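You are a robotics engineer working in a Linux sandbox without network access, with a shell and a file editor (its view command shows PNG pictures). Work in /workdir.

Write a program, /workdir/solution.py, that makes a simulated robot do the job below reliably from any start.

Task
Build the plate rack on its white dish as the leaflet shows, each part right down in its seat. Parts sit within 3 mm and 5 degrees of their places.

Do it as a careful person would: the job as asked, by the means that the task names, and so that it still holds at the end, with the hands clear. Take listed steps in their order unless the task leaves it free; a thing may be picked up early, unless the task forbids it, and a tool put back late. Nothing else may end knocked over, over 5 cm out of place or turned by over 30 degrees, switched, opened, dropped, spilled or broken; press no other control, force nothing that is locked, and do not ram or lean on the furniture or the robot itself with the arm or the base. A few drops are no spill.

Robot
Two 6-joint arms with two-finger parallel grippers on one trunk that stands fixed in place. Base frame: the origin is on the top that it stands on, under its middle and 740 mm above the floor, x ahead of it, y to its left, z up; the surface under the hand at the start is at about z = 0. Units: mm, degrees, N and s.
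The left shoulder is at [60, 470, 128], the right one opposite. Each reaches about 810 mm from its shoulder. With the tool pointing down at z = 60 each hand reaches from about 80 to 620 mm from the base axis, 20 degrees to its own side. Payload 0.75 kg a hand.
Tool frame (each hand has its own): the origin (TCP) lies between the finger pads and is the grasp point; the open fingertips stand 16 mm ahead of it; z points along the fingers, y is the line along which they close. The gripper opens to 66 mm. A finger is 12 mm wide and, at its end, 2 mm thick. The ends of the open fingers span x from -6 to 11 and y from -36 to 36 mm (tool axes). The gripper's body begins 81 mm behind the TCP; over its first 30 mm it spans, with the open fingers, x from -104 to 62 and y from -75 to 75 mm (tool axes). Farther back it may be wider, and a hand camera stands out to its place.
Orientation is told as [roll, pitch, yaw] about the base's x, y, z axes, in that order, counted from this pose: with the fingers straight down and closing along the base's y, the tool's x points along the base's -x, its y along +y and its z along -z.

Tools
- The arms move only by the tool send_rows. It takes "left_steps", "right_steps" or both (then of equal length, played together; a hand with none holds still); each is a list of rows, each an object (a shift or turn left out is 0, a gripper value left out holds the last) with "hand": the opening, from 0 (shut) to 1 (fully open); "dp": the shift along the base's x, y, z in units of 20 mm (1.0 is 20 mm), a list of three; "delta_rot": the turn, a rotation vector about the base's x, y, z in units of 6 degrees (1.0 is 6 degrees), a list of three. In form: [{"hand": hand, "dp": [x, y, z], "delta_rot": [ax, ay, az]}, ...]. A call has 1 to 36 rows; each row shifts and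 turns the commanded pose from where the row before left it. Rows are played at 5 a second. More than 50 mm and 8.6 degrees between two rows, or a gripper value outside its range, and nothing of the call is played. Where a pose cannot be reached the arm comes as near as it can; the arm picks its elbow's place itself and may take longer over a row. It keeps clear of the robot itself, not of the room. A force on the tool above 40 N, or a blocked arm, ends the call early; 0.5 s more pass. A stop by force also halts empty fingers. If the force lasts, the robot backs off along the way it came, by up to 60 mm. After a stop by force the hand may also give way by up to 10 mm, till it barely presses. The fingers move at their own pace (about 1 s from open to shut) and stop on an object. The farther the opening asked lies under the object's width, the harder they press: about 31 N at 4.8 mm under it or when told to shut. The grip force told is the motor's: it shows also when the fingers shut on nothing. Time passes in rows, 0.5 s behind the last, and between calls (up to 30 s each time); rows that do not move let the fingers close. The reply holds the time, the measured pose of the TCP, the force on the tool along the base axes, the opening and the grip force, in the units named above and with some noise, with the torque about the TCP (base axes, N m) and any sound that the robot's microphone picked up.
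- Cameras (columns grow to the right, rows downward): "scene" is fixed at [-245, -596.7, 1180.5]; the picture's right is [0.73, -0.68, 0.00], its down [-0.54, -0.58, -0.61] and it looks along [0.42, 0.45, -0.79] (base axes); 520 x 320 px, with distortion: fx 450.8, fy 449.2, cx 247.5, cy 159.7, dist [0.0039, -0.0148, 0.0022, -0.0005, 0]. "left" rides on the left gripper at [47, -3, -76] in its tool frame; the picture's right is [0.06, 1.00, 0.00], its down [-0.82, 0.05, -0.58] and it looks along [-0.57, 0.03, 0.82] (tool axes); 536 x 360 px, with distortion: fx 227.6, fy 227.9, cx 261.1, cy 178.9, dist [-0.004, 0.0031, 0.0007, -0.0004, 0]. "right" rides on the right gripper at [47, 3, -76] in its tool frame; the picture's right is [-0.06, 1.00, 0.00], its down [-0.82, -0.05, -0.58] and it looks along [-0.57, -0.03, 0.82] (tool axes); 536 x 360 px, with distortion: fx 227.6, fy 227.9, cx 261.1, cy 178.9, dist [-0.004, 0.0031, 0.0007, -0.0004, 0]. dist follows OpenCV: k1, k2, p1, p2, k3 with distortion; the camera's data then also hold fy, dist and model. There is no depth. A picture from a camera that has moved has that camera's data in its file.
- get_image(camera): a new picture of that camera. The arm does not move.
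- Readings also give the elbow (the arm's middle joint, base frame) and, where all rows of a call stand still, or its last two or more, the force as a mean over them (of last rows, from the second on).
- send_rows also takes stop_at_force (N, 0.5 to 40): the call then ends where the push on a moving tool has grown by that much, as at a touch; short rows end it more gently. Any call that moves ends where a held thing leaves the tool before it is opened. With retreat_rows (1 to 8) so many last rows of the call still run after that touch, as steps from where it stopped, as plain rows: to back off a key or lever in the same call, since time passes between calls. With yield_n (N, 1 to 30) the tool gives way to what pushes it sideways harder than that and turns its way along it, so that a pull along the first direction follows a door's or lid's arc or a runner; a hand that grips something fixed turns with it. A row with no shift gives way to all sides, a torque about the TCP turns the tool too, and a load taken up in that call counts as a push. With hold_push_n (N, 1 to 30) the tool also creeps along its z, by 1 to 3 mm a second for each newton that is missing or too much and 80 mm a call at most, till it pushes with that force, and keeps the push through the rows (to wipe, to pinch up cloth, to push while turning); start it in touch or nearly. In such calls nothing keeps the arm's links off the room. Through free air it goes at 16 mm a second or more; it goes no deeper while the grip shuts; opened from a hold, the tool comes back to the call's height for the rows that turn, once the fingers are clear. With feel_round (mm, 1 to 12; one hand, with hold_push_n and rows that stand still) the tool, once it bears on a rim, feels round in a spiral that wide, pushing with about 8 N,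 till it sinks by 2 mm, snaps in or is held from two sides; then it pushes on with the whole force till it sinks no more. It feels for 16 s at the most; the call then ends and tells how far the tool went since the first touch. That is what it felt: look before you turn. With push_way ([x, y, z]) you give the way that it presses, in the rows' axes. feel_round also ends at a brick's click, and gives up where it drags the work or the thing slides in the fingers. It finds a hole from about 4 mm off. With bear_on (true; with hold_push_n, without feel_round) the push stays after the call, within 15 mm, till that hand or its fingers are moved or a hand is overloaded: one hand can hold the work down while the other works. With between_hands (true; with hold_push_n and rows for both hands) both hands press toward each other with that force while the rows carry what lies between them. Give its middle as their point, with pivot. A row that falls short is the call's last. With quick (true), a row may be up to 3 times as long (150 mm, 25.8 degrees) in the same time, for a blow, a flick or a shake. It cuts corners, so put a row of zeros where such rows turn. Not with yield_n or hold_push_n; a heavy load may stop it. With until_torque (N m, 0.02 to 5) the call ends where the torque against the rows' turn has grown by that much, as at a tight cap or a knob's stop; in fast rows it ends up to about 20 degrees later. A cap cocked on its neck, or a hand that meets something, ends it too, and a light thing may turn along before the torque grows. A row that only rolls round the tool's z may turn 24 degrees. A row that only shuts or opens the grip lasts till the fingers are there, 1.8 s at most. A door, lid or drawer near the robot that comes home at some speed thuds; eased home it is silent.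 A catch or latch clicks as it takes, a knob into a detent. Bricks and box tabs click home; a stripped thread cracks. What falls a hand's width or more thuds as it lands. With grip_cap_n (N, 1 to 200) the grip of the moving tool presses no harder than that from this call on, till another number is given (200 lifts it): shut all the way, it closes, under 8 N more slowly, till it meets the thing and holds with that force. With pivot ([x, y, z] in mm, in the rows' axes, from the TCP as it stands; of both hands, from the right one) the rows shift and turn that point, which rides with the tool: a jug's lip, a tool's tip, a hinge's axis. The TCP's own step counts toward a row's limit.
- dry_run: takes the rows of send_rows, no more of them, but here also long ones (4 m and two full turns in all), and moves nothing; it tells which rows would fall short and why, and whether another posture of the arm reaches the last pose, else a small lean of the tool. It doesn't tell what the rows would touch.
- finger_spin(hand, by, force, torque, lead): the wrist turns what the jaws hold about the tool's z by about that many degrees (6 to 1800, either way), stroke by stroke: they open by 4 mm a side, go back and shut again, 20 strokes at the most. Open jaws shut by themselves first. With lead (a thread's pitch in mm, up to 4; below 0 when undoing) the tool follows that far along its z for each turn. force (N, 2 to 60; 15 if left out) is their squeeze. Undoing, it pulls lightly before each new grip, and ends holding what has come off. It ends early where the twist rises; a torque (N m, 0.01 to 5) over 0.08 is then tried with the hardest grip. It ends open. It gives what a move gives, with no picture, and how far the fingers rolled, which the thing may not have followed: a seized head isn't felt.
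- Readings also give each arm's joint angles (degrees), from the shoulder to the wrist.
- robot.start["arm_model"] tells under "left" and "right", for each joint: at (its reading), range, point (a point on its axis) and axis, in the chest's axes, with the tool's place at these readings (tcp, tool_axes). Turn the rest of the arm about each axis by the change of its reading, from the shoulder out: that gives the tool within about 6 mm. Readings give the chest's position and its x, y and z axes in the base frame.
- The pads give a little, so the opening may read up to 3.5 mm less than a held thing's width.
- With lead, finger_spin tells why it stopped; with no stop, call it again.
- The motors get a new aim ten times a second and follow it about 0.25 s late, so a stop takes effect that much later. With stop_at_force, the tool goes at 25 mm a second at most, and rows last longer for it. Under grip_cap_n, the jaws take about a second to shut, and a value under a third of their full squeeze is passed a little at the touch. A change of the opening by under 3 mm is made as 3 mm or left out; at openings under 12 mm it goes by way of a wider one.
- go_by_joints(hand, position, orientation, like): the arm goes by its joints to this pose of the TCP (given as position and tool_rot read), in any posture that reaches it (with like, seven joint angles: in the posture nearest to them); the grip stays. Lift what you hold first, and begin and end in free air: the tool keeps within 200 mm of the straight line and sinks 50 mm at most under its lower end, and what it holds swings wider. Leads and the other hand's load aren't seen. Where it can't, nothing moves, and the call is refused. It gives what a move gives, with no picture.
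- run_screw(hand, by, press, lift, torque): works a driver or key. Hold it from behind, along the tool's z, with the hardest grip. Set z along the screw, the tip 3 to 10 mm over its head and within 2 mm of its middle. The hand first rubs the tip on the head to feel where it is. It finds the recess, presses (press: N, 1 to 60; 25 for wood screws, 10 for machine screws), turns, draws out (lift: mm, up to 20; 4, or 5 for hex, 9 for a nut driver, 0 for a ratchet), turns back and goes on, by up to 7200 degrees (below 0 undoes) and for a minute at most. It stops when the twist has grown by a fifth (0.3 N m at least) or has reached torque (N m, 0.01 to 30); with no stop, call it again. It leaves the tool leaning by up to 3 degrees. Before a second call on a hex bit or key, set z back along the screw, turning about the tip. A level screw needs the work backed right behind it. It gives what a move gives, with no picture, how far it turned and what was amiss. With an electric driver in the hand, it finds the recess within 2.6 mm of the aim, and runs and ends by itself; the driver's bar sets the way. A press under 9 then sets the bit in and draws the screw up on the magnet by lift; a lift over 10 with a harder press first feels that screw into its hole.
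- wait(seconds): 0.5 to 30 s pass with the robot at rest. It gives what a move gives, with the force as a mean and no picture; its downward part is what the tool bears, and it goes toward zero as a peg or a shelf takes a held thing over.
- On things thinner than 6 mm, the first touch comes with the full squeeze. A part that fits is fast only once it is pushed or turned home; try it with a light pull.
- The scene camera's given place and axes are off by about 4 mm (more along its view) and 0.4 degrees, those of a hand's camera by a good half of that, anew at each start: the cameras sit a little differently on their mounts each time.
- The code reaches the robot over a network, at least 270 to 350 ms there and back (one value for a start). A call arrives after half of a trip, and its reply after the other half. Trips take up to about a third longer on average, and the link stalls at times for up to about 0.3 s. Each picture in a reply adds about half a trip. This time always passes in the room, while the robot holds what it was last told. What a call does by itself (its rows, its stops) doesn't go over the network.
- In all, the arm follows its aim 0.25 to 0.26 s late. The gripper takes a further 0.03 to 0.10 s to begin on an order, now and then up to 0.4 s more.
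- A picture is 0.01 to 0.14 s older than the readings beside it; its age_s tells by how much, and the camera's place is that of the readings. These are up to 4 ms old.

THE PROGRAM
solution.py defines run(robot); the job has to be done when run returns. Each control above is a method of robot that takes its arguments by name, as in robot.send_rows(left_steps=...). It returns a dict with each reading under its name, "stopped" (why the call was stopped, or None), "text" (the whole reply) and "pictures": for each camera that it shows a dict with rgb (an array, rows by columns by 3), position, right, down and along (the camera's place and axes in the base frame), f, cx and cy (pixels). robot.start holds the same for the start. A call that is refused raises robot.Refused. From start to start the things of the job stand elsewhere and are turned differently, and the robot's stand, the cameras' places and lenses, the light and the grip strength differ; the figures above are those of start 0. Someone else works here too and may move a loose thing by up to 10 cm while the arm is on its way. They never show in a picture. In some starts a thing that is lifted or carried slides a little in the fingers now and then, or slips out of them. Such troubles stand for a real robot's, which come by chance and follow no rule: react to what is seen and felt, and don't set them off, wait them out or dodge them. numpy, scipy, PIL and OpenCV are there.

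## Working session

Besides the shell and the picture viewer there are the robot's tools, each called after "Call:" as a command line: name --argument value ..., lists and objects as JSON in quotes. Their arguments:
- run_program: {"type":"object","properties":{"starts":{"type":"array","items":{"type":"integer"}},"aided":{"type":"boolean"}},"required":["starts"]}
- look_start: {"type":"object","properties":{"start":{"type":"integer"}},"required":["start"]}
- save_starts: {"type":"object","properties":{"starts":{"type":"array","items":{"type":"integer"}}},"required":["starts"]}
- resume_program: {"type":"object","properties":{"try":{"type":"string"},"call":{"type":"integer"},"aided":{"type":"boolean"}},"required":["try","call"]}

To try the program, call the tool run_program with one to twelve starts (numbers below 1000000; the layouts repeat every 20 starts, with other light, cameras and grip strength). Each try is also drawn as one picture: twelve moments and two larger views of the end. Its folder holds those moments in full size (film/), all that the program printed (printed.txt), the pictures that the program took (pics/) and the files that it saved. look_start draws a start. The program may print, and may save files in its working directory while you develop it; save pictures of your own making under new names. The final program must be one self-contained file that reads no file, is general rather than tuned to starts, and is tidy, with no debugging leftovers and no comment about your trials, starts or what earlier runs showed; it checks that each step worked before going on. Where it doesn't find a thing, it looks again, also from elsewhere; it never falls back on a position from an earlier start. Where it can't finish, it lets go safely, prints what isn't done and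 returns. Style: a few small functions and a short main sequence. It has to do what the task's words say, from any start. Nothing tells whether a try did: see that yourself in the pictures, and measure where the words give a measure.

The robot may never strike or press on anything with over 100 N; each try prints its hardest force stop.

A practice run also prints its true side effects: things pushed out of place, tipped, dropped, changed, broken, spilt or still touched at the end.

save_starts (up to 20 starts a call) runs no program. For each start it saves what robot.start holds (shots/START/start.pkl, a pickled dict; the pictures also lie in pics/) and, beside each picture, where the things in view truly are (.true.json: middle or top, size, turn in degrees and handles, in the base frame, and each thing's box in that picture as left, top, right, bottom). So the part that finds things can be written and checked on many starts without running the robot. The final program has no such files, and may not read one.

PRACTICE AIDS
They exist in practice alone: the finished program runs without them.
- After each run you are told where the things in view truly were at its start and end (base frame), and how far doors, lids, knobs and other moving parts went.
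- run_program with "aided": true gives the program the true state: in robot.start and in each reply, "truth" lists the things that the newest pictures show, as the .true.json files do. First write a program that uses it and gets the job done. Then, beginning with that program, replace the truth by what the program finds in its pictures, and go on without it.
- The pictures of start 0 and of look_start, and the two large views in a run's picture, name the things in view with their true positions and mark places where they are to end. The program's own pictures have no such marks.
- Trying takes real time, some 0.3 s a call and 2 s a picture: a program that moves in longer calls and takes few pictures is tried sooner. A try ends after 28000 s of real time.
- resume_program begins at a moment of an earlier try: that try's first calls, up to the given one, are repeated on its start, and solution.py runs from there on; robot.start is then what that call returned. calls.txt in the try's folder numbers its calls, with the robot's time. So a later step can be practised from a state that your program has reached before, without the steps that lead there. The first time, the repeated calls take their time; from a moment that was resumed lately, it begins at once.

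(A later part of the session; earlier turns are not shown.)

```bash
cd /workdir && cat src/da_seats.py src/e_scene.py
```

```text
# ---------------------------------------------------------------- seats and grips

SLENDER = ("hoop", "peg", "divider")
WEIGHTS = dict(bar=0.08, rail=0.09, hoop=0.06, peg=0.01, cup=0.08, divider=0.02)
FEET = {kind: np.array([(-x, 0, 0), (x, 0, 0)], float)
        for kind, x in dict(bar=95, rail=100, hoop=46, peg=0, cup=65, divider=24.5).items()}


def turns_of(kind):
    """The turns that leave a part as it was."""
    flips = [at()] + [at(z=SHAPES[kind].size[2], roll=180)] * (kind in ("peg", "divider"))
    return [flip @ at(yaw=yaw) for flip in flips for yaw in range(0, 360, 45 if kind == "peg" else 180)]


class Seat:
    """Where a part can be set: its x axis runs between two points of what bears it, and it sinks in so deep."""

    def __init__(self, kind, depth, *ends, offset=np.eye(4)):
        self.kind, self.depth, self.ends, self.offset = kind, depth, ends, offset
        self.part, self.setbacks = None, 0

    @classmethod
    def on(cls, fixture, kind, depth, offset):
        return cls(kind, depth, (fixture, (-1, 0, 0)), (fixture, (1, 0, 0)), offset=offset)

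    def bearers(self):
        return [bearer.part if isinstance(bearer, Seat) else bearer for bearer, _ in self.ends]

    def place(self):
        a, b = (apply(bearer.T, np.array(point)) for bearer, (_, point) in zip(self.bearers(), self.ends))
        return at(*(a + b) / 2, yaw=np.degrees(np.arctan2(*(b - a)[1::-1]))) @ self.offset

    def miss(self, part):
        """How far a part's feet and middle are beside and above their places in this seat, at the most."""
        points = np.vstack([FEET[self.kind], part.shape.size * (0, 0, 0.5)])
        offsets = [apply(part.world() @ turn, points) - apply(self.place(), points) for turn in turns_of(self.kind)]
        offset = min(offsets, key=np.linalg.norm)
        return np.linalg.norm(offset[:, :2], axis=1).max(), offset[:, 2].max()

    def check(self):
        """Frees the seat and raises Trouble unless its part has been seen to sit well."""
        part, (beside, above) = self.part, self.miss(self.part)
        LOG('  check', self.kind, round(beside, 1), round(above, 1), self.part.hits)
        if not part.hits or beside > min(3.0, 2.2 + 0.3 * self.setbacks) or above > 3:
            part.unseat()
            raise Trouble(f"the {self.kind} is {beside:.1f} mm beside and {above:.1f} mm above its seat" if part.hits
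                          else f"the {self.kind} is not seen in its seat")


def rack_seats(dish):
    """All seats in the leaflet's order; like parts go from the far side of the arm that sets them."""
    bars = [Seat.on(dish, "bar", 8, at(0, y, DISH_FLOOR)) for y in BAR_FRAMES]
    rails = [Seat("rail", 24, *[(bar, (x, 0, 16)) for bar in bars]) for x in (-BAR_NOTCH, BAR_NOTCH)]
    hoops = [Seat("hoop", 20.5, *[(rail, (x, 0, 15.5)) for rail in rails]) for x in RAIL_HOLES]
    pegs = [Seat("peg", 20, *[(bar, (x + side, 0, 20)) for side in (-1, 1)])
            for bar in bars[::-1] for x in (BAR_HOLE, -BAR_HOLE)]
    cup = Seat.on(dish, "cup", 8, at(0, CUP_FRAME, DISH_FLOOR))
    divider = Seat("divider", 81.5, (cup, (0, -25, 3.5)), (cup, (0, 25, 3.5)))
    return bars + rails + hoops + pegs + [cup, divider]


Grip = namedtuple("Grip", "tool width")


def upright_grips(width, height, shifts, leans):
    return [Grip(pointing_down(x, 0, height, pitch=lean), width) for x in shifts for lean in leans]


def lying_grips(kind, lie, width, spots, leans):
    """Grips for a fallen part that lean toward +x of its resting place, so that the hand can stand it up."""
    return [Grip(inv(lie @ resting(kind, 90)) @ at(*spot, pitch=lean) @ pointing_down(yaw=yaw), width)
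            for spot in spots for lean in leans for yaw in (180, 0)]


def turning_grips(kind, height):
    """Grips for a block on its side or upside down, which the hand can then stand on its end."""
    _, width, tall = SHAPES[kind].size
    upside_down = [Grip(inv(resting(kind, 180)) @ pointing_down(z=tall - 11, pitch=lean), width) for lean in (-30, 30)]
    return upside_down + [grip for yaw in (0, 180) for grip in lying_grips(kind, at(yaw=yaw), tall, height, [30])]


TOP_AHEAD = at(yaw=90)
GRIPS = {
    "bar": upright_grips(18, 29, (0, -20, 20), (-10, -20, -30)) + upright_grips(18, 29, [0], [30])
    + turning_grips("bar", [(0, 0, 22.5)]),
    "rail": upright_grips(16, 24, (0, -25), (-20, -30, -40)) + upright_grips(16, 24, [0], [30])
    + turning_grips("rail", [(0, 0, 22.5)]),
    "hoop": [Grip(pointing_down(0, 0, 96, roll=roll) @ at(z=-9), 5.8) for roll in (-25, 25)]
    + lying_grips("hoop", TOP_AHEAD, 5.8, [(32, -46, 14), (32, 46, 14)], (35, 45)),
    "peg": upright_grips(10, 82, [0], (-10, 0, -20)) + lying_grips("peg", TOP_AHEAD, 10, [(32, 0, 14)], (35, 45)),
    "cup": upright_grips(56, 64, [0], (0, -15, 15, -35, 35)) + turning_grips("cup", [])
    + lying_grips("cup", TOP_AHEAD, 2.75, [(39, -63.6, 32), (39, 63.6, 32)], [45]),
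    "divider": upright_grips(4, 84, [0], (0, -15)) + lying_grips("divider", TOP_AHEAD, 49, [(35, 0, 14)], (35, 45)),
}


# ---------------------------------------------------------------- what is known of the scene

GOOD_MATCH = 0.2
FIXTURES = ["dish", *STANDS]
OUT_OF_THE_WAY = at(z=-1000)


class Thing:
    """A part or a fixture; its pose T is in the base frame, or in the tool frame of the arm that holds it."""

    def __init__(self, kind, slot):
        self.kind, self.shape, self.slot = kind, SHAPES[kind], slot
        self.T, self.holder, self.seat, self.lost = OUT_OF_THE_WAY @ at(300), None, None, True
        self.hits, self.samples, self.matched = 0, 0, False

    def world(self):
        return self.holder.tool() @ self.T if self.holder else self.T

    def twists(self, size):
        """How the thing moves with each number of the filter's state."""
        matrix = self.holder.twists(self.holder.q, size) if self.holder else np.zeros((6, size))
        matrix[:, self.slot] += adjoint(self.world())
        return matrix

    def doubt(self, amount):
        """The covariance of a slip between the fingers, a lean in the seat or a shift on the table, of about 1 mm."""
        if self.holder:
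            turns = np.array([0.7 if self.kind == "hoop" else 0.2, 1.5, 0.2])
            return spread(amount * np.array([1, 0.1, 1]), amount * turns, inv(self.T) @ PADS)
        if self.kind in SLENDER and self.T[2, 2] > 0.9:
            return spread(amount / 4, amount * np.array([0.8, 0.4, 0.2]))
        middle = pose(self.shape.size * (0, 0, 0.5), self.T[:3, :3].T)
        return spread(amount * np.array([1, 1, 0.3]), amount * np.array([0.3, 0.3, 1]), middle)

    def overlaps(self, shape, T):
        return (box_distance(apply(inv(self.world()) @ T, shape.edges[:, :3]), self.shape.boxes) < 2).mean() > 0.3

    def correct(self, change):
        if not self.lost:
            self.T = self.T @ pose_of(change)

    def unseat(self):
        if self.seat:
            self.seat.part, self.seat = None, None

    def lose(self):
        self.unseat()
        self.lost = True


class Scene:
    """The Kalman filter over both arms' errors and all things' poses."""

    def __init__(self, robot, kinds):
        self.arms = [Arm(robot, side, slice(36 * k, 36 * k + 36)) for k, side in enumerate(("left", "right"))]
        self.things = [Thing(kind, slice(72 + 6 * k, 78 + 6 * k)) for k, kind in enumerate(kinds)]
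        self.dish, self.size = self.things[0], 72 + 6 * len(kinds)
        self.cov = np.diag(np.r_[np.tile(ARM_DOUBT.ravel(), 2), np.ones(6 * len(kinds))] ** 2)
        self.rack, self.stands = rack_seats(self.dish), []

    def known(self, *but):
        return [thing for thing in self.things if not thing.lost and thing not in but]

    def seats(self, kind):
        return [seat for seat in self.stands + self.rack if seat.kind == kind and None not in seat.bearers()]

    def put(self, thing, T, doubt, moves_with=None, holder=None):
        """Gives a thing a new pose, whose error is that of another thing plus a doubt."""
        link = adjoint(inv(T)) @ moves_with.twists(self.size) if moves_with else np.zeros((6, self.size))
        rows = link @ self.cov
        self.cov[thing.slot], self.cov[:, thing.slot] = rows, rows.T
        self.cov[thing.slot, thing.slot] = rows @ link.T + doubt
        thing.T, thing.holder, thing.lost, thing.hits = T, holder, False, 0

    def put_in(self, part, seat):
        """Takes a part to be in this seat, with all the play that it has there."""
        lean = (2, 1, 0.4) if part.kind in SLENDER else 0.3
        self.put(part, seat.place(), spread((0.7, 0.6, 0.8), lean), seat.bearers()[0])
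        seat.part, part.seat = part, seat

    def loosen(self, thing, amount):
        self.cov[thing.slot, thing.slot] += thing.doubt(amount)
        thing.hits = 0

    def drift(self, arm, keep, scale=1.0):
        """Lets the part of an arm's error that its model doesn't explain fade to this share, and adds a new one."""
        numbers = np.arange(self.size)[arm.slot].reshape(6, 6)[DRIFT]
        arm.error[DRIFT] *= keep
        self.cov[numbers] *= keep
        self.cov[:, numbers] *= keep
        self.cov[numbers, numbers] += (1 - keep ** 2) * (scale * ARM_DOUBT[DRIFT]) ** 2

    def seen_moving(self, view, things):
        """How things seem to move in a view, each in its own frame, with each number of the state."""
        camera = view.arm.twists(view.q, self.size, camera=True)
        return np.vstack([adjoint(inv(thing.world())) @ (thing.twists(self.size) - camera) for thing in things])

    def fuse(self, H, prior, twist, information):
        """Spreads a fitted twist, which had this prior covariance, over the whole state."""
        gain = self.cov @ H.T
        change = gain @ np.linalg.solve(prior, twist)
        self.cov -= gain @ np.linalg.solve(np.eye(len(prior)) + information @ prior, information) @ gain.T
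        self.cov = (self.cov + self.cov.T) / 2
        for member in self.arms + self.things:
            member.correct(change[member.slot])

    def placed(self, view, things):
        into_camera = inv(view.camera())
        return [(thing.shape, into_camera @ thing.world()) for thing in things]

    def samples_in(self, view, thing):
        return len(visible_edges(view, *self.placed(view, [thing])[0], self.placed(view, self.known(thing)))[0])

    def update(self, view, group, least=GOOD_MATCH):
        """Corrects the state by those of these things that match the picture; False if none does."""
        if not group:
            return False
        H = self.seen_moving(view, group)
        prior = H @ self.cov @ H.T + np.kron(np.eye(len(group)), spread(0.12, 0.06))
        twist, information, grades, _ = match(view, self.placed(view, group), prior,
                                              self.placed(view, self.known(*group)))
        if grades.min() < least:
            return self.update(view, [thing for thing, value in zip(group, grades) if value >= least], least)
        self.fuse(H, prior, twist, information)
        for thing in group:
            thing.hits, thing.matched = thing.hits + 1, True
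        return True

    def observe(self, view, things):
        """Takes in a picture: first the things that are well known, all together, then each of the others."""
        arm, told = view.arm, view.arm.chain(view.q)[0]
        way = np.linalg.norm(step_between(arm.last_seen_from, told) * (1, 1, 1, 200, 200, 200))
        arm.last_seen_from = told
        self.drift(arm, np.exp(-(way + 1) / 100))
        for thing in things:
            thing.matched, thing.samples = False, self.samples_in(view, thing)
        things = sorted([thing for thing in things if thing.samples >= 12], key=lambda thing: -thing.samples)
        steady = [thing for thing in things if thing.hits >= 2 and not thing.holder]
        if not self.update(view, steady) and sum(thing.samples for thing in steady) > 100:
            self.drift(arm, 0, 4)
            self.update(view, steady, 1.3 * GOOD_MATCH)
        for thing in things:
            if thing not in steady:
                self.update(view, [thing])

    def tried(self, view, thing, T, doubt, shape=None):
        """Fits a thing to a picture from a guess, and changes nothing; gives the evidence for it and its pose."""
        twist, _, grades, counts = match(view, [(shape or thing.shape, inv(view.camera()) @ T)], doubt,
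                                         self.placed(view, self.known(thing)))
        return (grades[0] - GOOD_MATCH) * counts[0], T @ pose_of(twist)

    def follow_slip(self, view, part):
        """Tries out ways for a held part to have slid down and turned, and enters one that fits clearly better."""
        pads, now = part.holder.tool() @ PADS, part.world()
        down = unit(pads[2, :3] * (-1, 0, -1))
        guesses = [pads @ at(*depth * down, pitch=turn) @ inv(pads) @ now
                   for depth, turn in product((0, 9, 18), (-12, 0, 12))]
        merit, T = max((self.tried(view, part, T, part.doubt(3)) for T in guesses), key=first)
        if merit > 1.25 * max(self.tried(view, part, now, part.doubt(1))[0], 0) + 3:
            self.put(part, inv(part.holder.tool()) @ T, part.doubt(1.5), holder=part.holder)

    def guesses(self, view, thing, shape, attitudes):
        """Where a picture seems to show a thing, apart from the known ones: score, pose and view."""
        hulls = [apply(T, np.array(list(product(*box)))) for other, T in self.placed(view, self.known(thing))
                 for box in other.boxes]
        free = view.free_of([hull for hull in hulls if hull[:, 2].min() > 20], 2)
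        return [(*guess, view) for attitude in attitudes for guess in likely_poses(view, shape, attitude, free)]

    def detect(self, thing, views, attitudes, places=()):
        """Searches pictures for a thing at these places and wherever it may rest, and enters it if it is found."""
        shape = STOCKED.get(thing.kind, thing.shape)
        guesses = [guess for view in views for guess in self.guesses(view, thing, shape, attitudes)]
        guesses = sorted(guesses, key=first, reverse=True)[:10] + [(0, T, view) for T, view in product(places, views) if T[2, 3] > -20]
        best = (np.clip(len(shape.edges) / 15, 12, 25), None, None)
        for _, T, view in guesses:
            merit, T = self.tried(view, thing, T, spread(4, (4, 4, 3), pose((0, 0, 0), T[:3, :3].T)), shape)
            if merit > 0 and not any(other.overlaps(shape, T) for other in self.known(thing)):
                merit += sum(self.tried(other, thing, T, spread(4, 1.5), shape)[0] for other in views if other is not view)
                LOG('  guess', thing.kind, round(_, 2), round(merit), T)
                best = max(best, (merit, T, view), key=first)
        if best[2]:
            self.adopt(thing, *best[1:], views)
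        return best[2] is not None

    def adopt(self, thing, T, view, views):
        """Enters a thing that seems to be at T in one view, and refines its pose by all the views."""
        if thing.kind not in FIXTURES:
            self.put(thing, T, spread(30, 10))
        elif thing.lost:
            level = at(*T[:2, 3], BOARD_TOP, yaw=np.degrees(np.arctan2(T[1, 0], T[0, 0])))
            self.put(thing, level, spread((30, 30, 0.2), (0.03, 0.03, 8)))
        H, noise = self.seen_moving(view, [thing]), spread(3, 1.5)
        prior = H @ self.cov @ H.T
        self.fuse(H, prior, prior @ np.linalg.solve(prior + noise, twist_of(inv(thing.T) @ T)), np.linalg.inv(noise))
        for other in sorted(views, key=lambda other: (other is not view, -self.samples_in(other, thing))):
            self.observe(other, [thing])
```

```bash
cd /workdir && cat src/f_moves.py src/g_skills.py
```

```text
# ---------------------------------------------------------------- moving about and looking

PARKED = (200, 400, 280, 0, 10, 0)
LOOKOUTS = [(300, 100, 220, 0, 20, 0), (280, 320, 240, 0, 18, 0), (470, 320, 220, 0, 20, 0),
            (470, 160, 175, 0, 0, -90), (470, 400, 220, 0, 10, -90), (290, 420, 230, 0, 15, -90)]
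RACK_LOOKOUTS = [(300, 100, 220, 0, 20, 0), (270, 10, 220, 0, 15, 0)]


def on_board(x, y):
    """Whether points of the dish's frame are over the board that it stands on."""
    return (abs(x - 40) <= 160) & (abs(y) <= 430)


def furniture_points():
    """Points on the leaning leaflet, and 5 mm under the tops of dish, board and table, in the dish's frame."""
    x, y = np.mgrid[-250:381:10, -600:601:10].reshape(2, -1)
    outside = np.maximum(abs(x) - 105, abs(y) - 175)
    tops = np.select([outside < 0, outside < 10, on_board(x, y)], [DISH_FLOOR, 14, 0], -BOARD_TOP)
    along, up = np.mgrid[-210:221:10, -16:320:10].reshape(2, -1)
    return np.vstack([np.c_[x, y, tops - 5], np.c_[229 + 0.6 * up, along, up]])


FURNITURE = furniture_points()


def obstacles(scene, *but):
    """Points on the furniture and on all things, also on those that were not where they had last been seen."""
    things = [thing for thing in scene.things if not thing.holder and thing not in (scene.dish, *but)]
    return np.vstack([apply(scene.dish.T, FURNITURE)] + [apply(thing.T, thing.shape.edges[::2, :3]) for thing in things])


def clearance(points, tool, opening, held=None):
    """How near the points come to the hand at this pose and to what it holds; 30 if all are farther off."""
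    nearest = 30.0
    for T, boxes in [(tool, hand_boxes(opening))] + ([(tool @ held.T, held.shape.boxes)] if held else []):
        local = apply(inv(T), points)
        near = ((local > boxes[:, :, 0].min(axis=0) - 30) & (local < boxes[:, :, 1].max(axis=0) + 30)).all(axis=1)
        nearest = min(nearest, box_distance(local[near], boxes).min(initial=30))
    return nearest


def joint_path(arm, *stops):
    """Readings from each stop to the next, one a row, at an easy pace."""
    path = []
    for a, b in zip(stops, stops[1:]):
        step = step_between(arm.chain(a)[0], arm.chain(b)[0])
        rows = max(np.linalg.norm(step[:3]) / 24, np.degrees(np.linalg.norm(step[3:])) / 5,
                   np.degrees(np.abs(b - a).max()) / 5)
        path += [a + part * (b - a) for part in eased(int(rows) + 3)] if rows > 0.05 else [b]
    return path


def lifted(arm, q, height):
    """The readings for the tool straight above where it is at q: at this height, or as near as the arm can go."""
    T = arm.tool(q)
    solutions = (arm.solve(raised(T, lift), 0, q) for lift in np.arange(height - T[2, 3], 0, -15))
    return next((higher for higher in solutions if higher is not None), q)


def travel(scene, arm, goal, lowest=0):
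    """Goes up, across and down to the goal, only as high as is needed to stay clear of everything."""
    end, points, best = arm.solve(goal, margin=0), obstacles(scene), (-1, [])
    if end is None:
        raise Trouble(f"the {arm.side} arm cannot reach that place")
    for height in np.arange(max(lowest, min(arm.tool()[2, 3], goal[2, 3])), 400, 20):
        stops = [lifted(arm, arm.q, height), lifted(arm, end, height)]
        if arm.tool(sum(stops) / 2)[2, 3] < height - 30:
            stops.insert(1, lifted(arm, sum(stops) / 2, height))
        room = min(clearance(points, arm.tool(q), arm.opening, arm.held) for q in joint_path(arm, *stops))
        if room > best[0] + 1:
            best = (room, stops)
        if room > 20:
            break
    LOG('  travel room', round(best[0]), 'height', round(height), len(best[1]))
    if best[0] < 4:
        raise Trouble(f"there is no free way for the {arm.side} arm")
    arm.follow(joint_path(arm, arm.q, *best[1], end))


def on_side(arm, x, y, z, roll, pitch, yaw):
    """A tool pose that is given for the left arm, mirrored for the right one."""
    side = 1 if arm.side == "left" else -1
    return pointing_down(x, side * y, z, side * roll, pitch, side * yaw)


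def park(scene, arm):
    goal = on_side(arm, *PARKED)
    if np.linalg.norm(arm.tool()[:3, 3] - goal[:3, 3]) > 60:
        travel(scene, arm, goal, 200)


def make_way(scene, arm):
    """Gets the other arm out of this one's way."""
    for other in scene.arms:
        if other is not arm:
            park(scene, other)


def lookouts(arms, places):
    return [(arm, on_side(arm, *place)) for arm in arms for place in places]


def views_from(scene, spots):
    """Takes in a picture from each of these (arm, tool pose) that is free and within reach."""
    views = []
    for arm, goal in spots:
        if arm.solve(goal, margin=0) is not None and clearance(obstacles(scene), goal, FULL_OPENING) > 20:
            make_way(scene, arm)
            travel(scene, arm, goal, 190)
            views.append(arm.picture())
            scene.observe(views[-1], scene.known())
    return views


def find(scene, thing, views=(), arms=()):
    """Searches these pictures for a thing, then new ones from other places, the nearest to its last place first."""
    spots = [(arm, at(*RANDOM.uniform(-20, 20, 2)) @ goal) for arm, goal in lookouts(arms or scene.arms, LOOKOUTS)]
    spots.sort(key=lambda spot: np.linalg.norm((spot[1] - thing.T)[:2, 3]))
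    places = [thing.T] + [seat.place() for seat in scene.seats(thing.kind) if not seat.part]
    lies = [raised(resting(thing.kind, *lie), z) for lie in LIES.get(thing.kind, []) for z in (BOARD_TOP, 0)]
    while not (scene.detect(thing, views, lies[:1] or [at(z=BOARD_TOP)], places) or scene.detect(thing, views, lies[1:])):
        if not spots:
            raise Trouble(f"the {thing.kind} is not found")
        views, spots = views_from(scene, spots[:4]), spots[4:]


def survey(scene):
    """Finds the dish with each arm, then the stands with their parts, then the loose parts."""
    views = views_from(scene, lookouts(scene.arms, LOOKOUTS))
    for arm in scene.arms:
        find(scene, scene.dish, [view for view in views if view.arm is arm], [arm])
    for thing in scene.things:
        if thing.lost:
            find(scene, thing, views)
        kind, depth, places = STANDS.get(thing.kind, (None, 0, []))
        for part, place in zip([part for part in scene.things if part.kind == kind], places):
            scene.stands.append(Seat.on(thing, kind, depth, place))
            scene.put_in(part, scene.stands[-1])
    for view in views:
        scene.observe(view, [seat.part for seat in scene.stands])


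def look(scene, arm, part, shift):
    """Takes in a picture, which has to show a part that may have shifted by about this much."""
    if part.holder and arm.opening < EMPTY:
        raise Trouble(f"the {part.kind} has left the fingers")
    view = arm.picture()
    if part.holder:
        scene.follow_slip(view, part)
    scene.loosen(part, shift)
    scene.observe(view, scene.known())
    if not part.matched:
        scene.loosen(part, 5)
        if not scene.update(view, [part], 1.2 * GOOD_MATCH):
            if not part.holder:
                part.lose()
            raise Trouble(f"the {part.kind} is not seen where it should be")


# ---------------------------------------------------------------- choosing a move

Move = namedtuple("Move", "arm part take_turn grip seat set_turn")


def withdrawal(shape, in_hand):
    """How far the tool has to go back for its fingertips to be clear of a part that is at this pose in it."""
    points = apply(in_hand, shape.edges[:, :3])
    return 28 - points[abs(points[:, 0]) < 20, 2].min(initial=10)


def roomiest(points, tool, width):
    """The most room that the fingers can have round this width and among these points, and the opening for it."""
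    return max((min((opening - width) / 2, *(clearance(points, tool @ at(z=-back), opening) for back in (0, 20))),
                opening) for opening in np.minimum(width + np.array([16, 12, 8]), FULL_OPENING))


def easiest_turn(arm, kind, T, grip, points, lift):
    """The cost and the turn for gripping a part that is at T; the cost is infinite if there is no way."""
    best, back = (np.inf, None), at(z=-withdrawal(SHAPES[kind], inv(grip.tool)) - 20)
    for turn in turns_of(kind):
        tool = T @ turn @ grip.tool
        q = arm.solve(tool) if tool[2, 2] < -0.42 else None
        if q is not None and all(arm.solve(away, seed=q) is not None for away in (raised(tool, lift), tool @ back)):
            room = roomiest(points, tool, grip.width)[0]
            if room > 1.5:
                best = min(best, (0.7 * (8 - room) + 0.5 * abs(q[5]) + abs(q[3]) + 4 * max(0, 1 - q[2]), turn), key=first)
    return best


def plan(scene, parts, seat, source=None):
    """The easiest move that brings one of these parts from its place, or from a source seat, into the seat."""
    best, kind = (np.inf, None), seat.kind
    for (rank, grip), arm in product(enumerate(GRIPS[kind]), scene.arms):
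        cost = 0.5 * rank + seat.setbacks * RANDOM.random()
        if cost < best[0]:
            set_cost, set_turn = easiest_turn(arm, kind, seat.place(), grip, obstacles(scene, *parts), seat.depth + 25)
            for part in parts if cost + set_cost < best[0] else []:
                T = source.place() if source else part.T
                take_cost, take_turn = easiest_turn(arm, kind, T, grip, obstacles(scene, part), LIFT)
                best = min(best, (cost + set_cost + take_cost, Move(arm, part, take_turn, grip, seat, set_turn)), key=first)
    return best[1]


def rests(scene, kind):
    """Free places on the board where a block can be stood, upright or on its end, for a new grip."""
    shape, points = SHAPES[kind], apply(inv(scene.dish.T), obstacles(scene))
    for _ in range(0 if kind in SLENDER else 1000):
        T = at(*RANDOM.uniform((-100, -400), (180, 400)), yaw=RANDOM.uniform(0, 180)) @ resting(kind, 0, RANDOM.choice([0, 90]))
        if (on_board(*apply(T, shape.edges[:, :3]).T[:2]).all()
                and box_distance(apply(inv(T), points[points[:, 2] > 0]), shape.boxes).min() > 45):
            yield Seat.on(scene.dish, kind, 0, T)


def next_move(scene, seat):
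    """A move into this seat; or, if no arm has one, to a halfway place from where one of them will."""
    done = scene.rack[:scene.rack.index(seat)]
    parts = [part for part in scene.known() if part.kind == seat.kind and part.seat not in done]
    parts = [part for part in parts if not part.seat and np.linalg.norm((part.T - seat.place())[:2, 3]) < 70] or parts
    move = plan(scene, parts, seat)
    if move:
        return move
    free = [other for other in scene.seats(seat.kind)[::-1] if not other.part and other is not seat]
    for halfway in free + list(islice(rests(scene, seat.kind), 50)):
        move = plan(scene, parts, halfway)
        if move and plan(scene, [move.part], seat, halfway):
            return move
    raise Trouble(f"no arm can bring a {seat.kind} to its seat")


# ---------------------------------------------------------------- taking and setting parts

LIFT = 48
NUDGES = [(0, 0), (0, 0), (0, 1.2), (0, -1.2), (1.2, 0), (-1.2, 0)]


def approach(scene, move):
    """Brings the open fingers round a part, by sight."""
    arm, part, hold = move.arm, move.part, move.take_turn @ move.grip.tool
    clear = withdrawal(part.shape, inv(hold))
    make_way(scene, arm)
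    arm.set_opening(FULL_OPENING)
    travel(scene, arm, part.T @ hold @ at(z=-clear - 20))
    look(scene, arm, part, 2)
    arm.move = move
    arm.set_opening(roomiest(obstacles(scene, part), part.T @ hold, move.grip.width)[1])
    for back in (clear, 0):
        arm.settle(part.T @ hold @ at(z=-back), within=1.3)
        look(scene, arm, part, 0.3)
    arm.settle(part.T @ hold, within=1.3)


def grasp(scene, move):
    """Shuts the fingers on a part, whose own frame is then turned to suit the grip, and notes where it was."""
    arm, part, grip = move.arm, move.part, move.grip
    arm.close()
    if arm.opening < EMPTY or abs(arm.opening - grip.width + 1.5) > 3:
        raise Trouble(f"the fingers shut to {arm.opening} mm on the {part.kind}")
    misses = [(seat.depth, *seat.miss(part)) for seat in scene.seats(part.kind)]
    sunk = max([0] + [depth - above for depth, beside, above in misses if beside < 8])
    arm.origin = Seat.on(scene.dish, part.kind, sunk, inv(scene.dish.T) @ part.T @ move.take_turn)
    off = twist_of(inv(arm.tool()) @ part.T @ move.take_turn @ grip.tool) * (1, 0, 1, part.kind == "hoop", 1, 0)
    part.unseat()
    scene.put(part, pose_of(off) @ inv(grip.tool), spread((1, 0.5, 1), (0.5, 1, 0.5), grip.tool), holder=arm)
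    arm.held, arm.load = part, WEIGHTS[part.kind]


def lift(scene, arm):
    """Lifts the held part free and checks that it is still held well."""
    part = arm.held
    arm.slide(raised(arm.tool(), max(LIFT, arm.origin.depth + 20)), speed=6)
    look(scene, arm, part, 1)
    slip = twist_of(inv(PADS) @ part.T @ arm.move.grip.tool @ PADS)
    if np.linalg.norm(slip[:3]) > 10 or np.linalg.norm(slip[3:]) > np.radians(12):
        raise Trouble(f"the {part.kind} has slipped in the fingers")


def over(seat, turn, part, height, nudge=(0, 0)):
    """The tool pose that holds a part this high over its seat."""
    return at(*nudge, height) @ seat.place() @ turn @ inv(part.T)


def lower(arm, goal):
    """Lowers the tool till it is at the goal or sinks no more."""
    for _ in range(4):
        before = arm.tool()[2, 3]
        arm.slide(goal, speed=2.5)
        if arm.tool()[2, 3] - goal[2, 3] < 1.2 or before - arm.tool()[2, 3] < 0.8:
            return


def thread_in(scene, arm, seat, turn, nudge):
    """Lowers a slender part all the way, but only once its feet are seen to have entered."""
    part = arm.held
    arm.slide(over(seat, turn, part, seat.depth - 11, nudge), speed=2.5)
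    look(scene, arm, part, 0.5)
    LOG('entered', np.round(seat.miss(part), 1), seat.depth)
    if seat.miss(part)[1] < seat.depth - 4:
        lower(arm, over(seat, turn, part, 0))


def press_in(arm, seat, turn):
    """Lowers a block, and feels for the way in as long as that gets it deeper."""
    part, above = arm.held, np.inf
    lower(arm, over(seat, turn, part, -2))
    while seat.depth and 3.5 < seat.miss(part)[1] < above - 2:
        above = seat.miss(part)[1]
        arm.feel_down()
        LOG('felt', np.round(seat.miss(part), 1))


def insert(scene, arm, seat, turn):
    """Brings the held part over a seat, lines it up by sight and lowers it in."""
    part = arm.held
    travel(scene, arm, over(seat, turn, part, seat.depth + 22))
    look(scene, arm, part, 1)
    if clearance(obstacles(scene), over(seat, turn, part, 0), arm.opening) < 0.5:
        raise Trouble(f"the {part.kind} is held so that the hand has no room at its seat")
    for nudge in NUDGES:
        for height in (12, 5):
            arm.settle(over(seat, turn, part, seat.depth + height, nudge), apply(part.T, FEET[part.kind]))
            look(scene, arm, part, 0.2)
        arm.settle(over(seat, turn, part, seat.depth + 5, nudge), apply(part.T, FEET[part.kind]))
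        if part.kind in SLENDER and seat.depth > 11:
            thread_in(scene, arm, seat, turn, nudge)
        else:
            press_in(arm, seat, turn)
        look(scene, arm, part, 1)
        LOG('after lower', np.round(seat.miss(part), 1))
        if seat.miss(part)[1] < 5:
            return
        arm.slide(raised(arm.tool(), max(5, seat.depth + 12 - seat.miss(part)[1])))
        look(scene, arm, part, 1)
    raise Trouble(f"the {part.kind} does not go into its seat")


def let_go(scene, arm):
    """Opens the fingers as far as there is room, and backs away."""
    part, width = arm.move.part, arm.move.grip.width
    if arm.held:
        scene.put(part, part.world(), spread(1, 1), part)
    arm.held, arm.load, arm.move = None, 0.0, None
    arm.set_opening(roomiest(obstacles(scene, part), arm.tool(), width)[1])
    arm.slide(arm.tool() @ at(z=-withdrawal(part.shape, inv(arm.tool()) @ part.T) - 20))
    arm.set_opening(FULL_OPENING)


def carry_out(scene, move):
    """Takes a part, sets it upright in its seat, lets go and looks whether it sits well."""
    arm, part, seat = move.arm, move.part, move.seat
    approach(scene, move)
    beside, above = seat.miss(part)
    grasp(scene, move)
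    if beside > 6 or above > 3:
        lift(scene, arm)
        insert(scene, arm, seat, move.set_turn)
    seated = over(seat, move.set_turn, part, 0)
    arm.settle(raised(seated, arm.tool()[2, 3] - seated[2, 3]), within=1.0 if part.kind == "hoop" else 2.5)
    let_go(scene, arm)
    scene.put_in(part, seat)
    look(scene, arm, part, 0)
    seat.check()


def free_hand(scene, arm):
    """After a setback: puts back what is still held, or else lowers it till it touches, and lets go."""
    part = arm.move.part
    if arm.held:
        arm.close()
        try:
            if arm.opening >= EMPTY:
                insert(scene, arm, arm.origin, at())
        except Trouble:
            if arm.opening >= EMPTY:
                arm.touch_down(280, 4, 12)
    fell = arm.held and arm.opening < EMPTY
    try:
        let_go(scene, arm)
    finally:
        part.lose()
        part.T = OUT_OF_THE_WAY @ part.T if fell else part.T


# ---------------------------------------------------------------- the job

THINGS = ["dish", *STANDS, "cup", "divider"] + ["rail", "bar"] * 2 + ["hoop"] * 6 + ["peg"] * 4


def recover(scene):
    """Frees the hands, and looks for all parts whose place is no longer known."""
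    for arm in scene.arms:
        if arm.move:
            free_hand(scene, arm)
    for thing in scene.things:
        if thing.lost:
            find(scene, thing)


def fill(scene, seat):
    """Makes moves till the seat has its part, trying anew after each setback."""
    for _ in range(10 - seat.setbacks):
        if seat.part:
            return
        try:
            recover(scene)
            carry_out(scene, next_move(scene, seat))
        except Trouble as trouble:
            print(f"Setback: {trouble}.")
            seat.setbacks += 1
    if not seat.part:
        raise Trouble(f"a {seat.kind} could not be set")


def inspect(scene):
    """Looks the rack over from both sides, and frees each seat whose slender part no longer sits well."""
    seats = [seat for seat in scene.rack if seat.part and seat.kind in SLENDER]
    for seat in seats:
        scene.put_in(seat.part, seat)
    views_from(scene, lookouts(scene.arms, RACK_LOOKOUTS))
    for seat in seats:
        try:
            seat.check()
        except Trouble as trouble:
            print(f"Setback: {trouble}.")
            seat.setbacks += 1


def build(scene):
    """Fills the seats in the leaflet's order, with an inspection after each kind of slender part."""
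    for kind in SLENDER:
        last = max(k for k, seat in enumerate(scene.rack) if seat.kind == kind)
        while not all(seat.part for seat in scene.rack[:last + 1]):
            for seat in scene.rack[:last + 1]:
                fill(scene, seat)
            inspect(scene)


def finish(scene):
    """Frees the hands, moves them clear and tells what isn't done."""
    for arm in sorted(scene.arms, key=lambda arm: not arm.move):
        try:
            if arm.move:
                free_hand(scene, arm)
            park(scene, arm)
        except Trouble as trouble:
            print(f"The {arm.side} arm is not parked: {trouble}.")
    missing = [seat.kind for seat in scene.rack if not seat.part]
    print("Not set: " + ", ".join(missing) + "." if missing else "The rack is built.")


def LOG(*a):
    pass


def run(robot):
    scene = Scene(robot, THINGS)
    try:
        survey(scene)
        build(scene)
    except (Trouble, robot.Refused) as trouble:
        print(f"Giving up: {trouble}.")
    finish(scene)
```

```bash
cd /workdir && cat src/z_debug.py t_det.py t5.py t6.py ds.py fake.py
```

```text
import pickle, traceback, time, os, sys, json
np.set_printoptions(suppress=True, linewidth=220, precision=1)
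class Rec:
    def __init__(s, robot): s.r = robot; s.start = robot.start; s.Refused = robot.Refused; s.n = 0; s.log = []; s.truth = robot.start.get('truth'); s.clock = 0
    def __getattr__(s, name):
        f = getattr(s.r, name)
        def g(**kw):
            out = f(**kw); s.n += 1
            o = {k: v for k, v in out.items() if k not in ('pictures', 'text')}
            o['pictures'] = {c: {k: v for k, v in p.items() if k != 'rgb'} for c, p in out.get('pictures', {}).items()}
            if out.get('stopped') or 'sound' in out.get('text', '') or 'heard' in out.get('text', ''): LOG('!!', out.get('stopped'), [l for l in out['text'].splitlines() if 'sound' in l or 'heard' in l])
            s.log.append((name, kw, o)); s.clock = out.get('clock', s.clock)
            if name == 'get_image': s.truth = out.get('truth')
            return out
        return g
    def __reduce__(s): return (dict, ())
import types
_m = types.ModuleType('prog'); sys.modules['prog'] = _m
for _c in (Scene, Thing, Arm, Shape, Seat, View, Grip, Move): _c.__module__ = 'prog'; setattr(_m, _c.__name__, _c)
REC = None; LF = None; DS = []
def LOG(*a):
    print('%4d %5.0f' % (REC.n, REC.clock), *[show(x) if getattr(x, 'shape', 0) == (4, 4) else x for x in a], file=LF, flush=True)
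def show(T): return np.r_[T[:3, 3], Rotation.from_matrix(T[:3, :3]).as_euler('xyz', degrees=True)].round(1)
def overlay(scene, view, s=2):
    m = cv2.resize(np.clip(view.image ** .8 * 230, 0, 255).astype(np.uint8), None, fx=s, fy=s, interpolation=cv2.INTER_CUBIC)
    C = inv(view.camera()); placed = {t: (t.shape, C @ t.world()) for t in scene.known()}; out = {}
    for t in placed:
        e = visible_edges(view, *placed[t], [p for k, p in placed.items() if k is not t])
        if len(e[0]) < 1: continue
        off, su = edges_across(view, *e[:5], 3); q = (su * np.exp(-.5 * (off / .8) ** 2)).max(1); out[t] = (len(q), q.mean())
        for (u, w), c in zip(e[0], q): cv2.circle(m, (int((u + .5) * s), int((w + .5) * s)), 1, (0, 255, 0) if c > .2 else (255, 0, 255), -1)
    return m, out
NAMES = dict(bar='cross bar', rail='long rail', hoop='plate hoop', peg='glass peg', cup='cutlery cup', divider='cup divider')
def true_of(scene, t):
    tr = REC.truth
    if not tr or t.kind not in NAMES: return ''
    tr = tr['things'] if isinstance(tr, dict) else tr
    D = at(305.5, 0, 16) @ inv(scene.dish.T); c = apply(D @ t.world(), t.shape.size * (0, 0, .5))
    c0 = [x for x in tr if x['name'] == NAMES[t.kind]]
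    if not c0: return ''
    x = min(c0, key=lambda x: np.linalg.norm(c - x['centre']))
    return 'true %s yaw %s tilt %s err %s' % (np.array(x['centre']), x['yaw'], x['tilt'], (c - x['centre']).round(1))
LAST = []
_picture = Arm.picture
def _pic(arm): LAST[:] = [_picture(arm)]; return LAST[0]
Arm.picture = _pic
def report(scene, part=None):
    v = LAST.pop(); arm = v.arm
    m, out = overlay(scene, v); cv2.putText(m, str(REC.n), (8, 30), 0, 1, (255, 255, 0), 2)
    cv2.imwrite('ov_%04d.jpg' % REC.n, m[:, :, ::-1], [1, 88])
    LOG('look', arm.side[0], show(arm.tool()), 'op', arm.opening, ' '.join('%s%s:%d/%.2f' % (t.kind[:3], '' if t.matched else '?', *x) for t, x in out.items() if x[0] > 40 or t is part))
    if part: LOG('    ', part.kind, 'held' if part.holder else '', show(part.T), 'dish:', show(inv(scene.dish.T) @ part.world()), true_of(scene, part))
    DS.append(dict(n=REC.n, lens={k: x for k, x in v.lens.items() if k != 'rgb'}, side=arm.side, opening=arm.opening, tool=arm.tool(), mount=arm.mount(), white=arm.white,
                   things=[(t.kind, t.world(), t.holder is arm, t is part, t.matched) for t in scene.known()], truth=REC.truth))
_look = look
def look(scene, arm, part, shift):
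    LAST.clear()
    try: return _look(scene, arm, part, shift)
    finally:
        if LAST: report(scene, part)
_views_from = views_from
def views_from(scene, spots):
    out = []
    for spot in spots:
        LAST.clear(); out += _views_from(scene, [spot])
        if LAST and not scene.dish.lost: report(scene)
    return out
def logged(name):
    f = globals()[name]
    def g(*a, **k):
        LOG('>', name)
        try: return f(*a, **k)
        except Trouble as e: LOG('TROUBLE in', name, e); raise
    globals()[name] = g
for _n in ('approach', 'grasp', 'lift', 'insert', 'let_go', 'free_hand', 'find', 'inspect', 'next_move'): logged(_n)
_carry_out = carry_out
def carry_out(scene, move):
    LOG('=== move', move.seat.kind, scene.rack.index(move.seat) if move.seat in scene.rack else show(move.seat.place()), move.arm.side, 'grip', [g is move.grip for g in GRIPS[move.seat.kind]].index(True))
    try: return _carry_out(scene, move)
    except Trouble as e: LOG('SETBACK', e); raise
_recover = recover
def recover(scene):
    if not any(a.move for a in scene.arms): pickle.dump(scene, open('snap_%04d.pkl' % REC.n, 'wb'))
    return _recover(scene)
_run = run
RESUME = None
def run(robot):
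    global REC, LF
    REC = Rec(robot); LF = open('log.txt', 'w'); t0 = time.process_time()
    try:
        if RESUME:
            scene = pickle.load(open(RESUME, 'rb')); REC.n = int(RESUME[-8:-4])
            for a in scene.arms: a.robot = REC
            for t in scene.things: t.shape = SHAPES[t.kind]
            try: build(scene)
            except Trouble as e: print('Giving up', e)
            finish(scene)
        else: _run(REC)
    except Exception as e:
        LOG(traceback.format_exc()); print('EXC', REC.n, repr(e))
    finally:
        pickle.dump(REC.log, open('rec.pkl', 'wb')); pickle.dump(DS, open('ds.pkl', 'wb')); print('calls', REC.n, 'clock', REC.clock, 'cpu', round(time.process_time() - t0))
from viz import *
import prog
import pickle,sys,time,types
def setup(s):
    L=pickle.load(open(f'runs/008_start{s}/log.pkl','rb'))
    robot=types.SimpleNamespace(start=L[0])
    KINDS=["dish","hoop stand","peg stand","cup","rail","rail","bar","bar","divider stand"]+["hoop"]*6+["peg"]*4+["divider"]
    sc=Scene(robot,KINDS);A=dict(zip(('left','right'),sc.arms));views=[]
    for e in L[1:]:
        a=A[e['side']];a.q=e['q'];a.opening=e['opening'];views.append(View(e['pic'],a))
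    return sc,[v for k,v in enumerate(views) if k%9 in (0,1,2,3,4,5)]
if __name__=='__main__':
  sc,views=setup(int(sys.argv[1]))

  for t in sc.things[:9]:
    DBG.clear();t0=time.time();ok=sc.detect(t,views,[at(z=16)]);print(t.kind,ok,ok and show(t.T),t.hits,round(time.time()-t0,1))
    for s0,m,v,c,T,i in DBG[:int(sys.argv[2])]: print('    v%d %.2f merit %.2f q %.2f n%d'%(i,s0,m,v,c),show(T).round().astype(int))
    if ok and t.kind in STANDS:
        k,P=STANDS[t.kind]
        for p,T in zip(sc.of_kind(k),P): sc.put(p,t.T@T,spread(.7,2.5),t.twists(sc.size))
from t_det import *
import json,glob,os
NAMES = dict(bar='cross bar', rail='long rail', hoop='plate hoop', peg='glass peg', cup='cutlery cup', divider='cup divider')
def truth(s):
    return json.load(open(f'shots/{s}/pics/000_scene.true.json'))['things']
def errors(sc,s):
    tr=truth(s);D=at(305.6,-.7,16)@inv(sc.things[0].T);o={}
    for t in sc.known():
        if t.kind in NAMES:
            c=apply(D@t.world(),t.shape.size*(0,0,.5));o.setdefault(t.kind,[]).append(min((c-x['centre'] for x in tr if x['name']==NAMES[t.kind]),key=np.linalg.norm))
    return ' '.join('%s %s'%(k,' '.join('%.1f,%.1f,%.1f'%tuple(e) for e in (v if k in('bar','rail') else [np.mean(v,0)])))+('(%.1f)'%np.abs(v-np.mean(v,0)).max() if len(v)>2 else '') for k,v in o.items())
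_lp=prog.likely_poses
if __name__=='__main__':
  for s in map(int,sys.argv[1:]):
    sc,views=setup(s);it=iter(views);prog.view_from=lambda *a: next(it)
    fn=f'v/lp{s}.pkl';C=pickle.load(open(fn,'rb')) if os.path.exists(fn) else {};cnt={}
    def lp(view,shape,att,free,count=3):
        k=(views.index(view),len(shape.edges));cnt[k]=cnt.get(k,0)+1;k+=(cnt[k],)
        if k not in C: C[k]=[(a,inv(view.camera())@T) for a,T in _lp(view,shape,att,free,count)]
        return [(a,view.camera()@T) for a,T in C[k]]
    prog.likely_poses=lp
    t0=time.time();survey(sc);print('start',s,round(time.time()-t0),'lost',[t.kind for t in sc.things if t.lost],errors(sc,s),flush=True)
    pickle.dump(sc,open(f'v/sc{s}.pkl','wb'));pickle.dump(C,open(fn,'wb'))
from viz import *
import pickle,sys,time,prog
def mv(scene,seat,way):
    arm,part,tt,grip,st=way
    q1=arm.solve(part.T@tt@grip);q2=arm.solve(seat.place()@st@grip)
    print('  ',seat.kind,arm.side,'from',show(part.T@tt@grip).round(),'to',show(seat.place()@st@grip).round(),np.degrees(q1).round(),np.degrees(q2).round(),
      'room',np.round(roomiest(obstacles(scene,part),part.T@tt@grip,part.kind)),np.round(roomiest(obstacles(scene,part,*[getattr(b,'part',b) for b,_ in seat.ends]),seat.place()@st@grip,part.kind)))
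    if part.seat: part.seat.part=None
    part.T=seat.place();seat.part,part.seat=part,seat
prog.move_part=mv
for s in sys.argv[1:]:
    sc=pickle.load(open(f'v/sc{s}.pkl','rb'));seats=rack_seats(sc.things[0])
    for seat in seats:
        t=time.time();fill(sc,seat,seats);print('     t',round(time.time()-t,1))
from viz import *
import pickle,glob,prog,types
def entries(pat='016_*'):
    for f in sorted(glob.glob(f'/workdir/ds/{pat}.pkl')):
        yield from pickle.load(open(f,'rb'))
_W={}
def view_of(e):
    s=e['run'].split('start')[1]
    if (s,e['side']) not in _W:
        try: _W[s,e['side']]=white_of(pickle.load(open(f'/workdir/shots/{s}/start.pkl','rb'))['pictures'][e['side']]['rgb'])
        except FileNotFoundError: _W[s,e['side']]=e['white']
    arm=types.SimpleNamespace(q=0,white=_W[s,e['side']],mount=lambda:e['mount'],opening=e['opening'],tool=lambda q=None:e['tool'])
    return View(dict(e['lens'],rgb=cv2.imread(e['file'])[:,:,::-1].copy()),arm)
def truth_of(e,kind,T):
    D=at(305.5,0,16)@inv(e['things'][0][1]);c=apply(D@T,SHAPES[kind].size*(0,0,.5));tr=e['truth'];tr=tr['things'] if isinstance(tr,dict) else tr
    c0=[x for x in tr if kind in x['name'].split()[-1]]
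    if not c0: return None,None
    x=min(c0,key=lambda x:np.linalg.norm(c-x['centre']));return x,c-x['centre']
def sockets(e):
    th=e['things'];out=[]
    for k,T,*_ in th:
        if k=='hoop stand': out+=[T@p for p in STANDS[k][1]]
    dish=th[0][1];rails=sorted([T for k,T,h,*_ in th if k=='rail' and not h and abs((inv(dish)@T)[0,3])<60],key=lambda T:T[0,3])
    if len(rails)==2:
        for x in RAIL_HOLES:
            a,b=[apply(T,np.array([x*np.sign(T[1,0]),0,15.5])) for T in rails];out.append(at(*(a+b)/2,yaw=np.degrees(np.arctan2(*(b-a)[1::-1]))))
    return out
from viz import *
import pickle,time
class Fake:
    """ideal kinematic robot, for testing logic"""
    def __init__(s,start):
        s.start=start;s.r=dict(start);s.rows=0;s.calls=0;s.a={k:Arm(s,k,None) for k in('left','right')}
    def send_rows(s,**kw):
        s.calls+=1
        for k,a in s.a.items():
            rows=kw.get(k+'_steps',[]);assert len(rows)<=36;s.rows+=len(rows)
            for r in rows:
                dp=np.array(r.get('dp',[0,0,0]))*20;dr=np.array(r.get('delta_rot',[0,0,0]))*6;assert np.linalg.norm(dp)<50 and np.linalg.norm(dr)<8.6
                a.command=pose(a.command[:3,3]+dp,Rotation.from_rotvec(dr,degrees=True).as_matrix()@a.command[:3,:3])
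                if not hasattr(a,'qc'): a.qc=a.q
                a.qc,ok=a.invert(a.chain,a.command,a.qc);assert ok
                c=a.qc+GIVE_PER_LOAD*a.weight_torques(a.qc);a.q=np.clip(a.q,c-DEAD_BAND*1.1,c+DEAD_BAND*1.1)
                if 'hand' in r: a.opening=r['hand']*66
            T=a.chain(a.q)[0];s.r[k+'_position']=T[:3,3];s.r[k+'_tool_rot']=show(T@at(pitch=180))[3:];s.r[k+'_joint angles']=np.insert(np.degrees(a.q),2,0);s.r[k+'_opening']=a.opening
        s.r['stopped']=None;return dict(s.r)
    def get_image(s,camera):
        a=s.a[camera];p=dict(s.start['pictures'][camera]);C=a.chain(a.q)[0]@a.camera_place;p.update(position=C[:3,3],right=C[:3,0],down=C[:3,1],along=C[:3,2]);return {'pictures':{camera:p}}
if __name__=='__main__':
    import solution
    f=Fake(pickle.load(open('shots/3/start.pkl','rb')));t=time.time();solution.run(f);print(f.rows,f.calls,time.time()-t)
```

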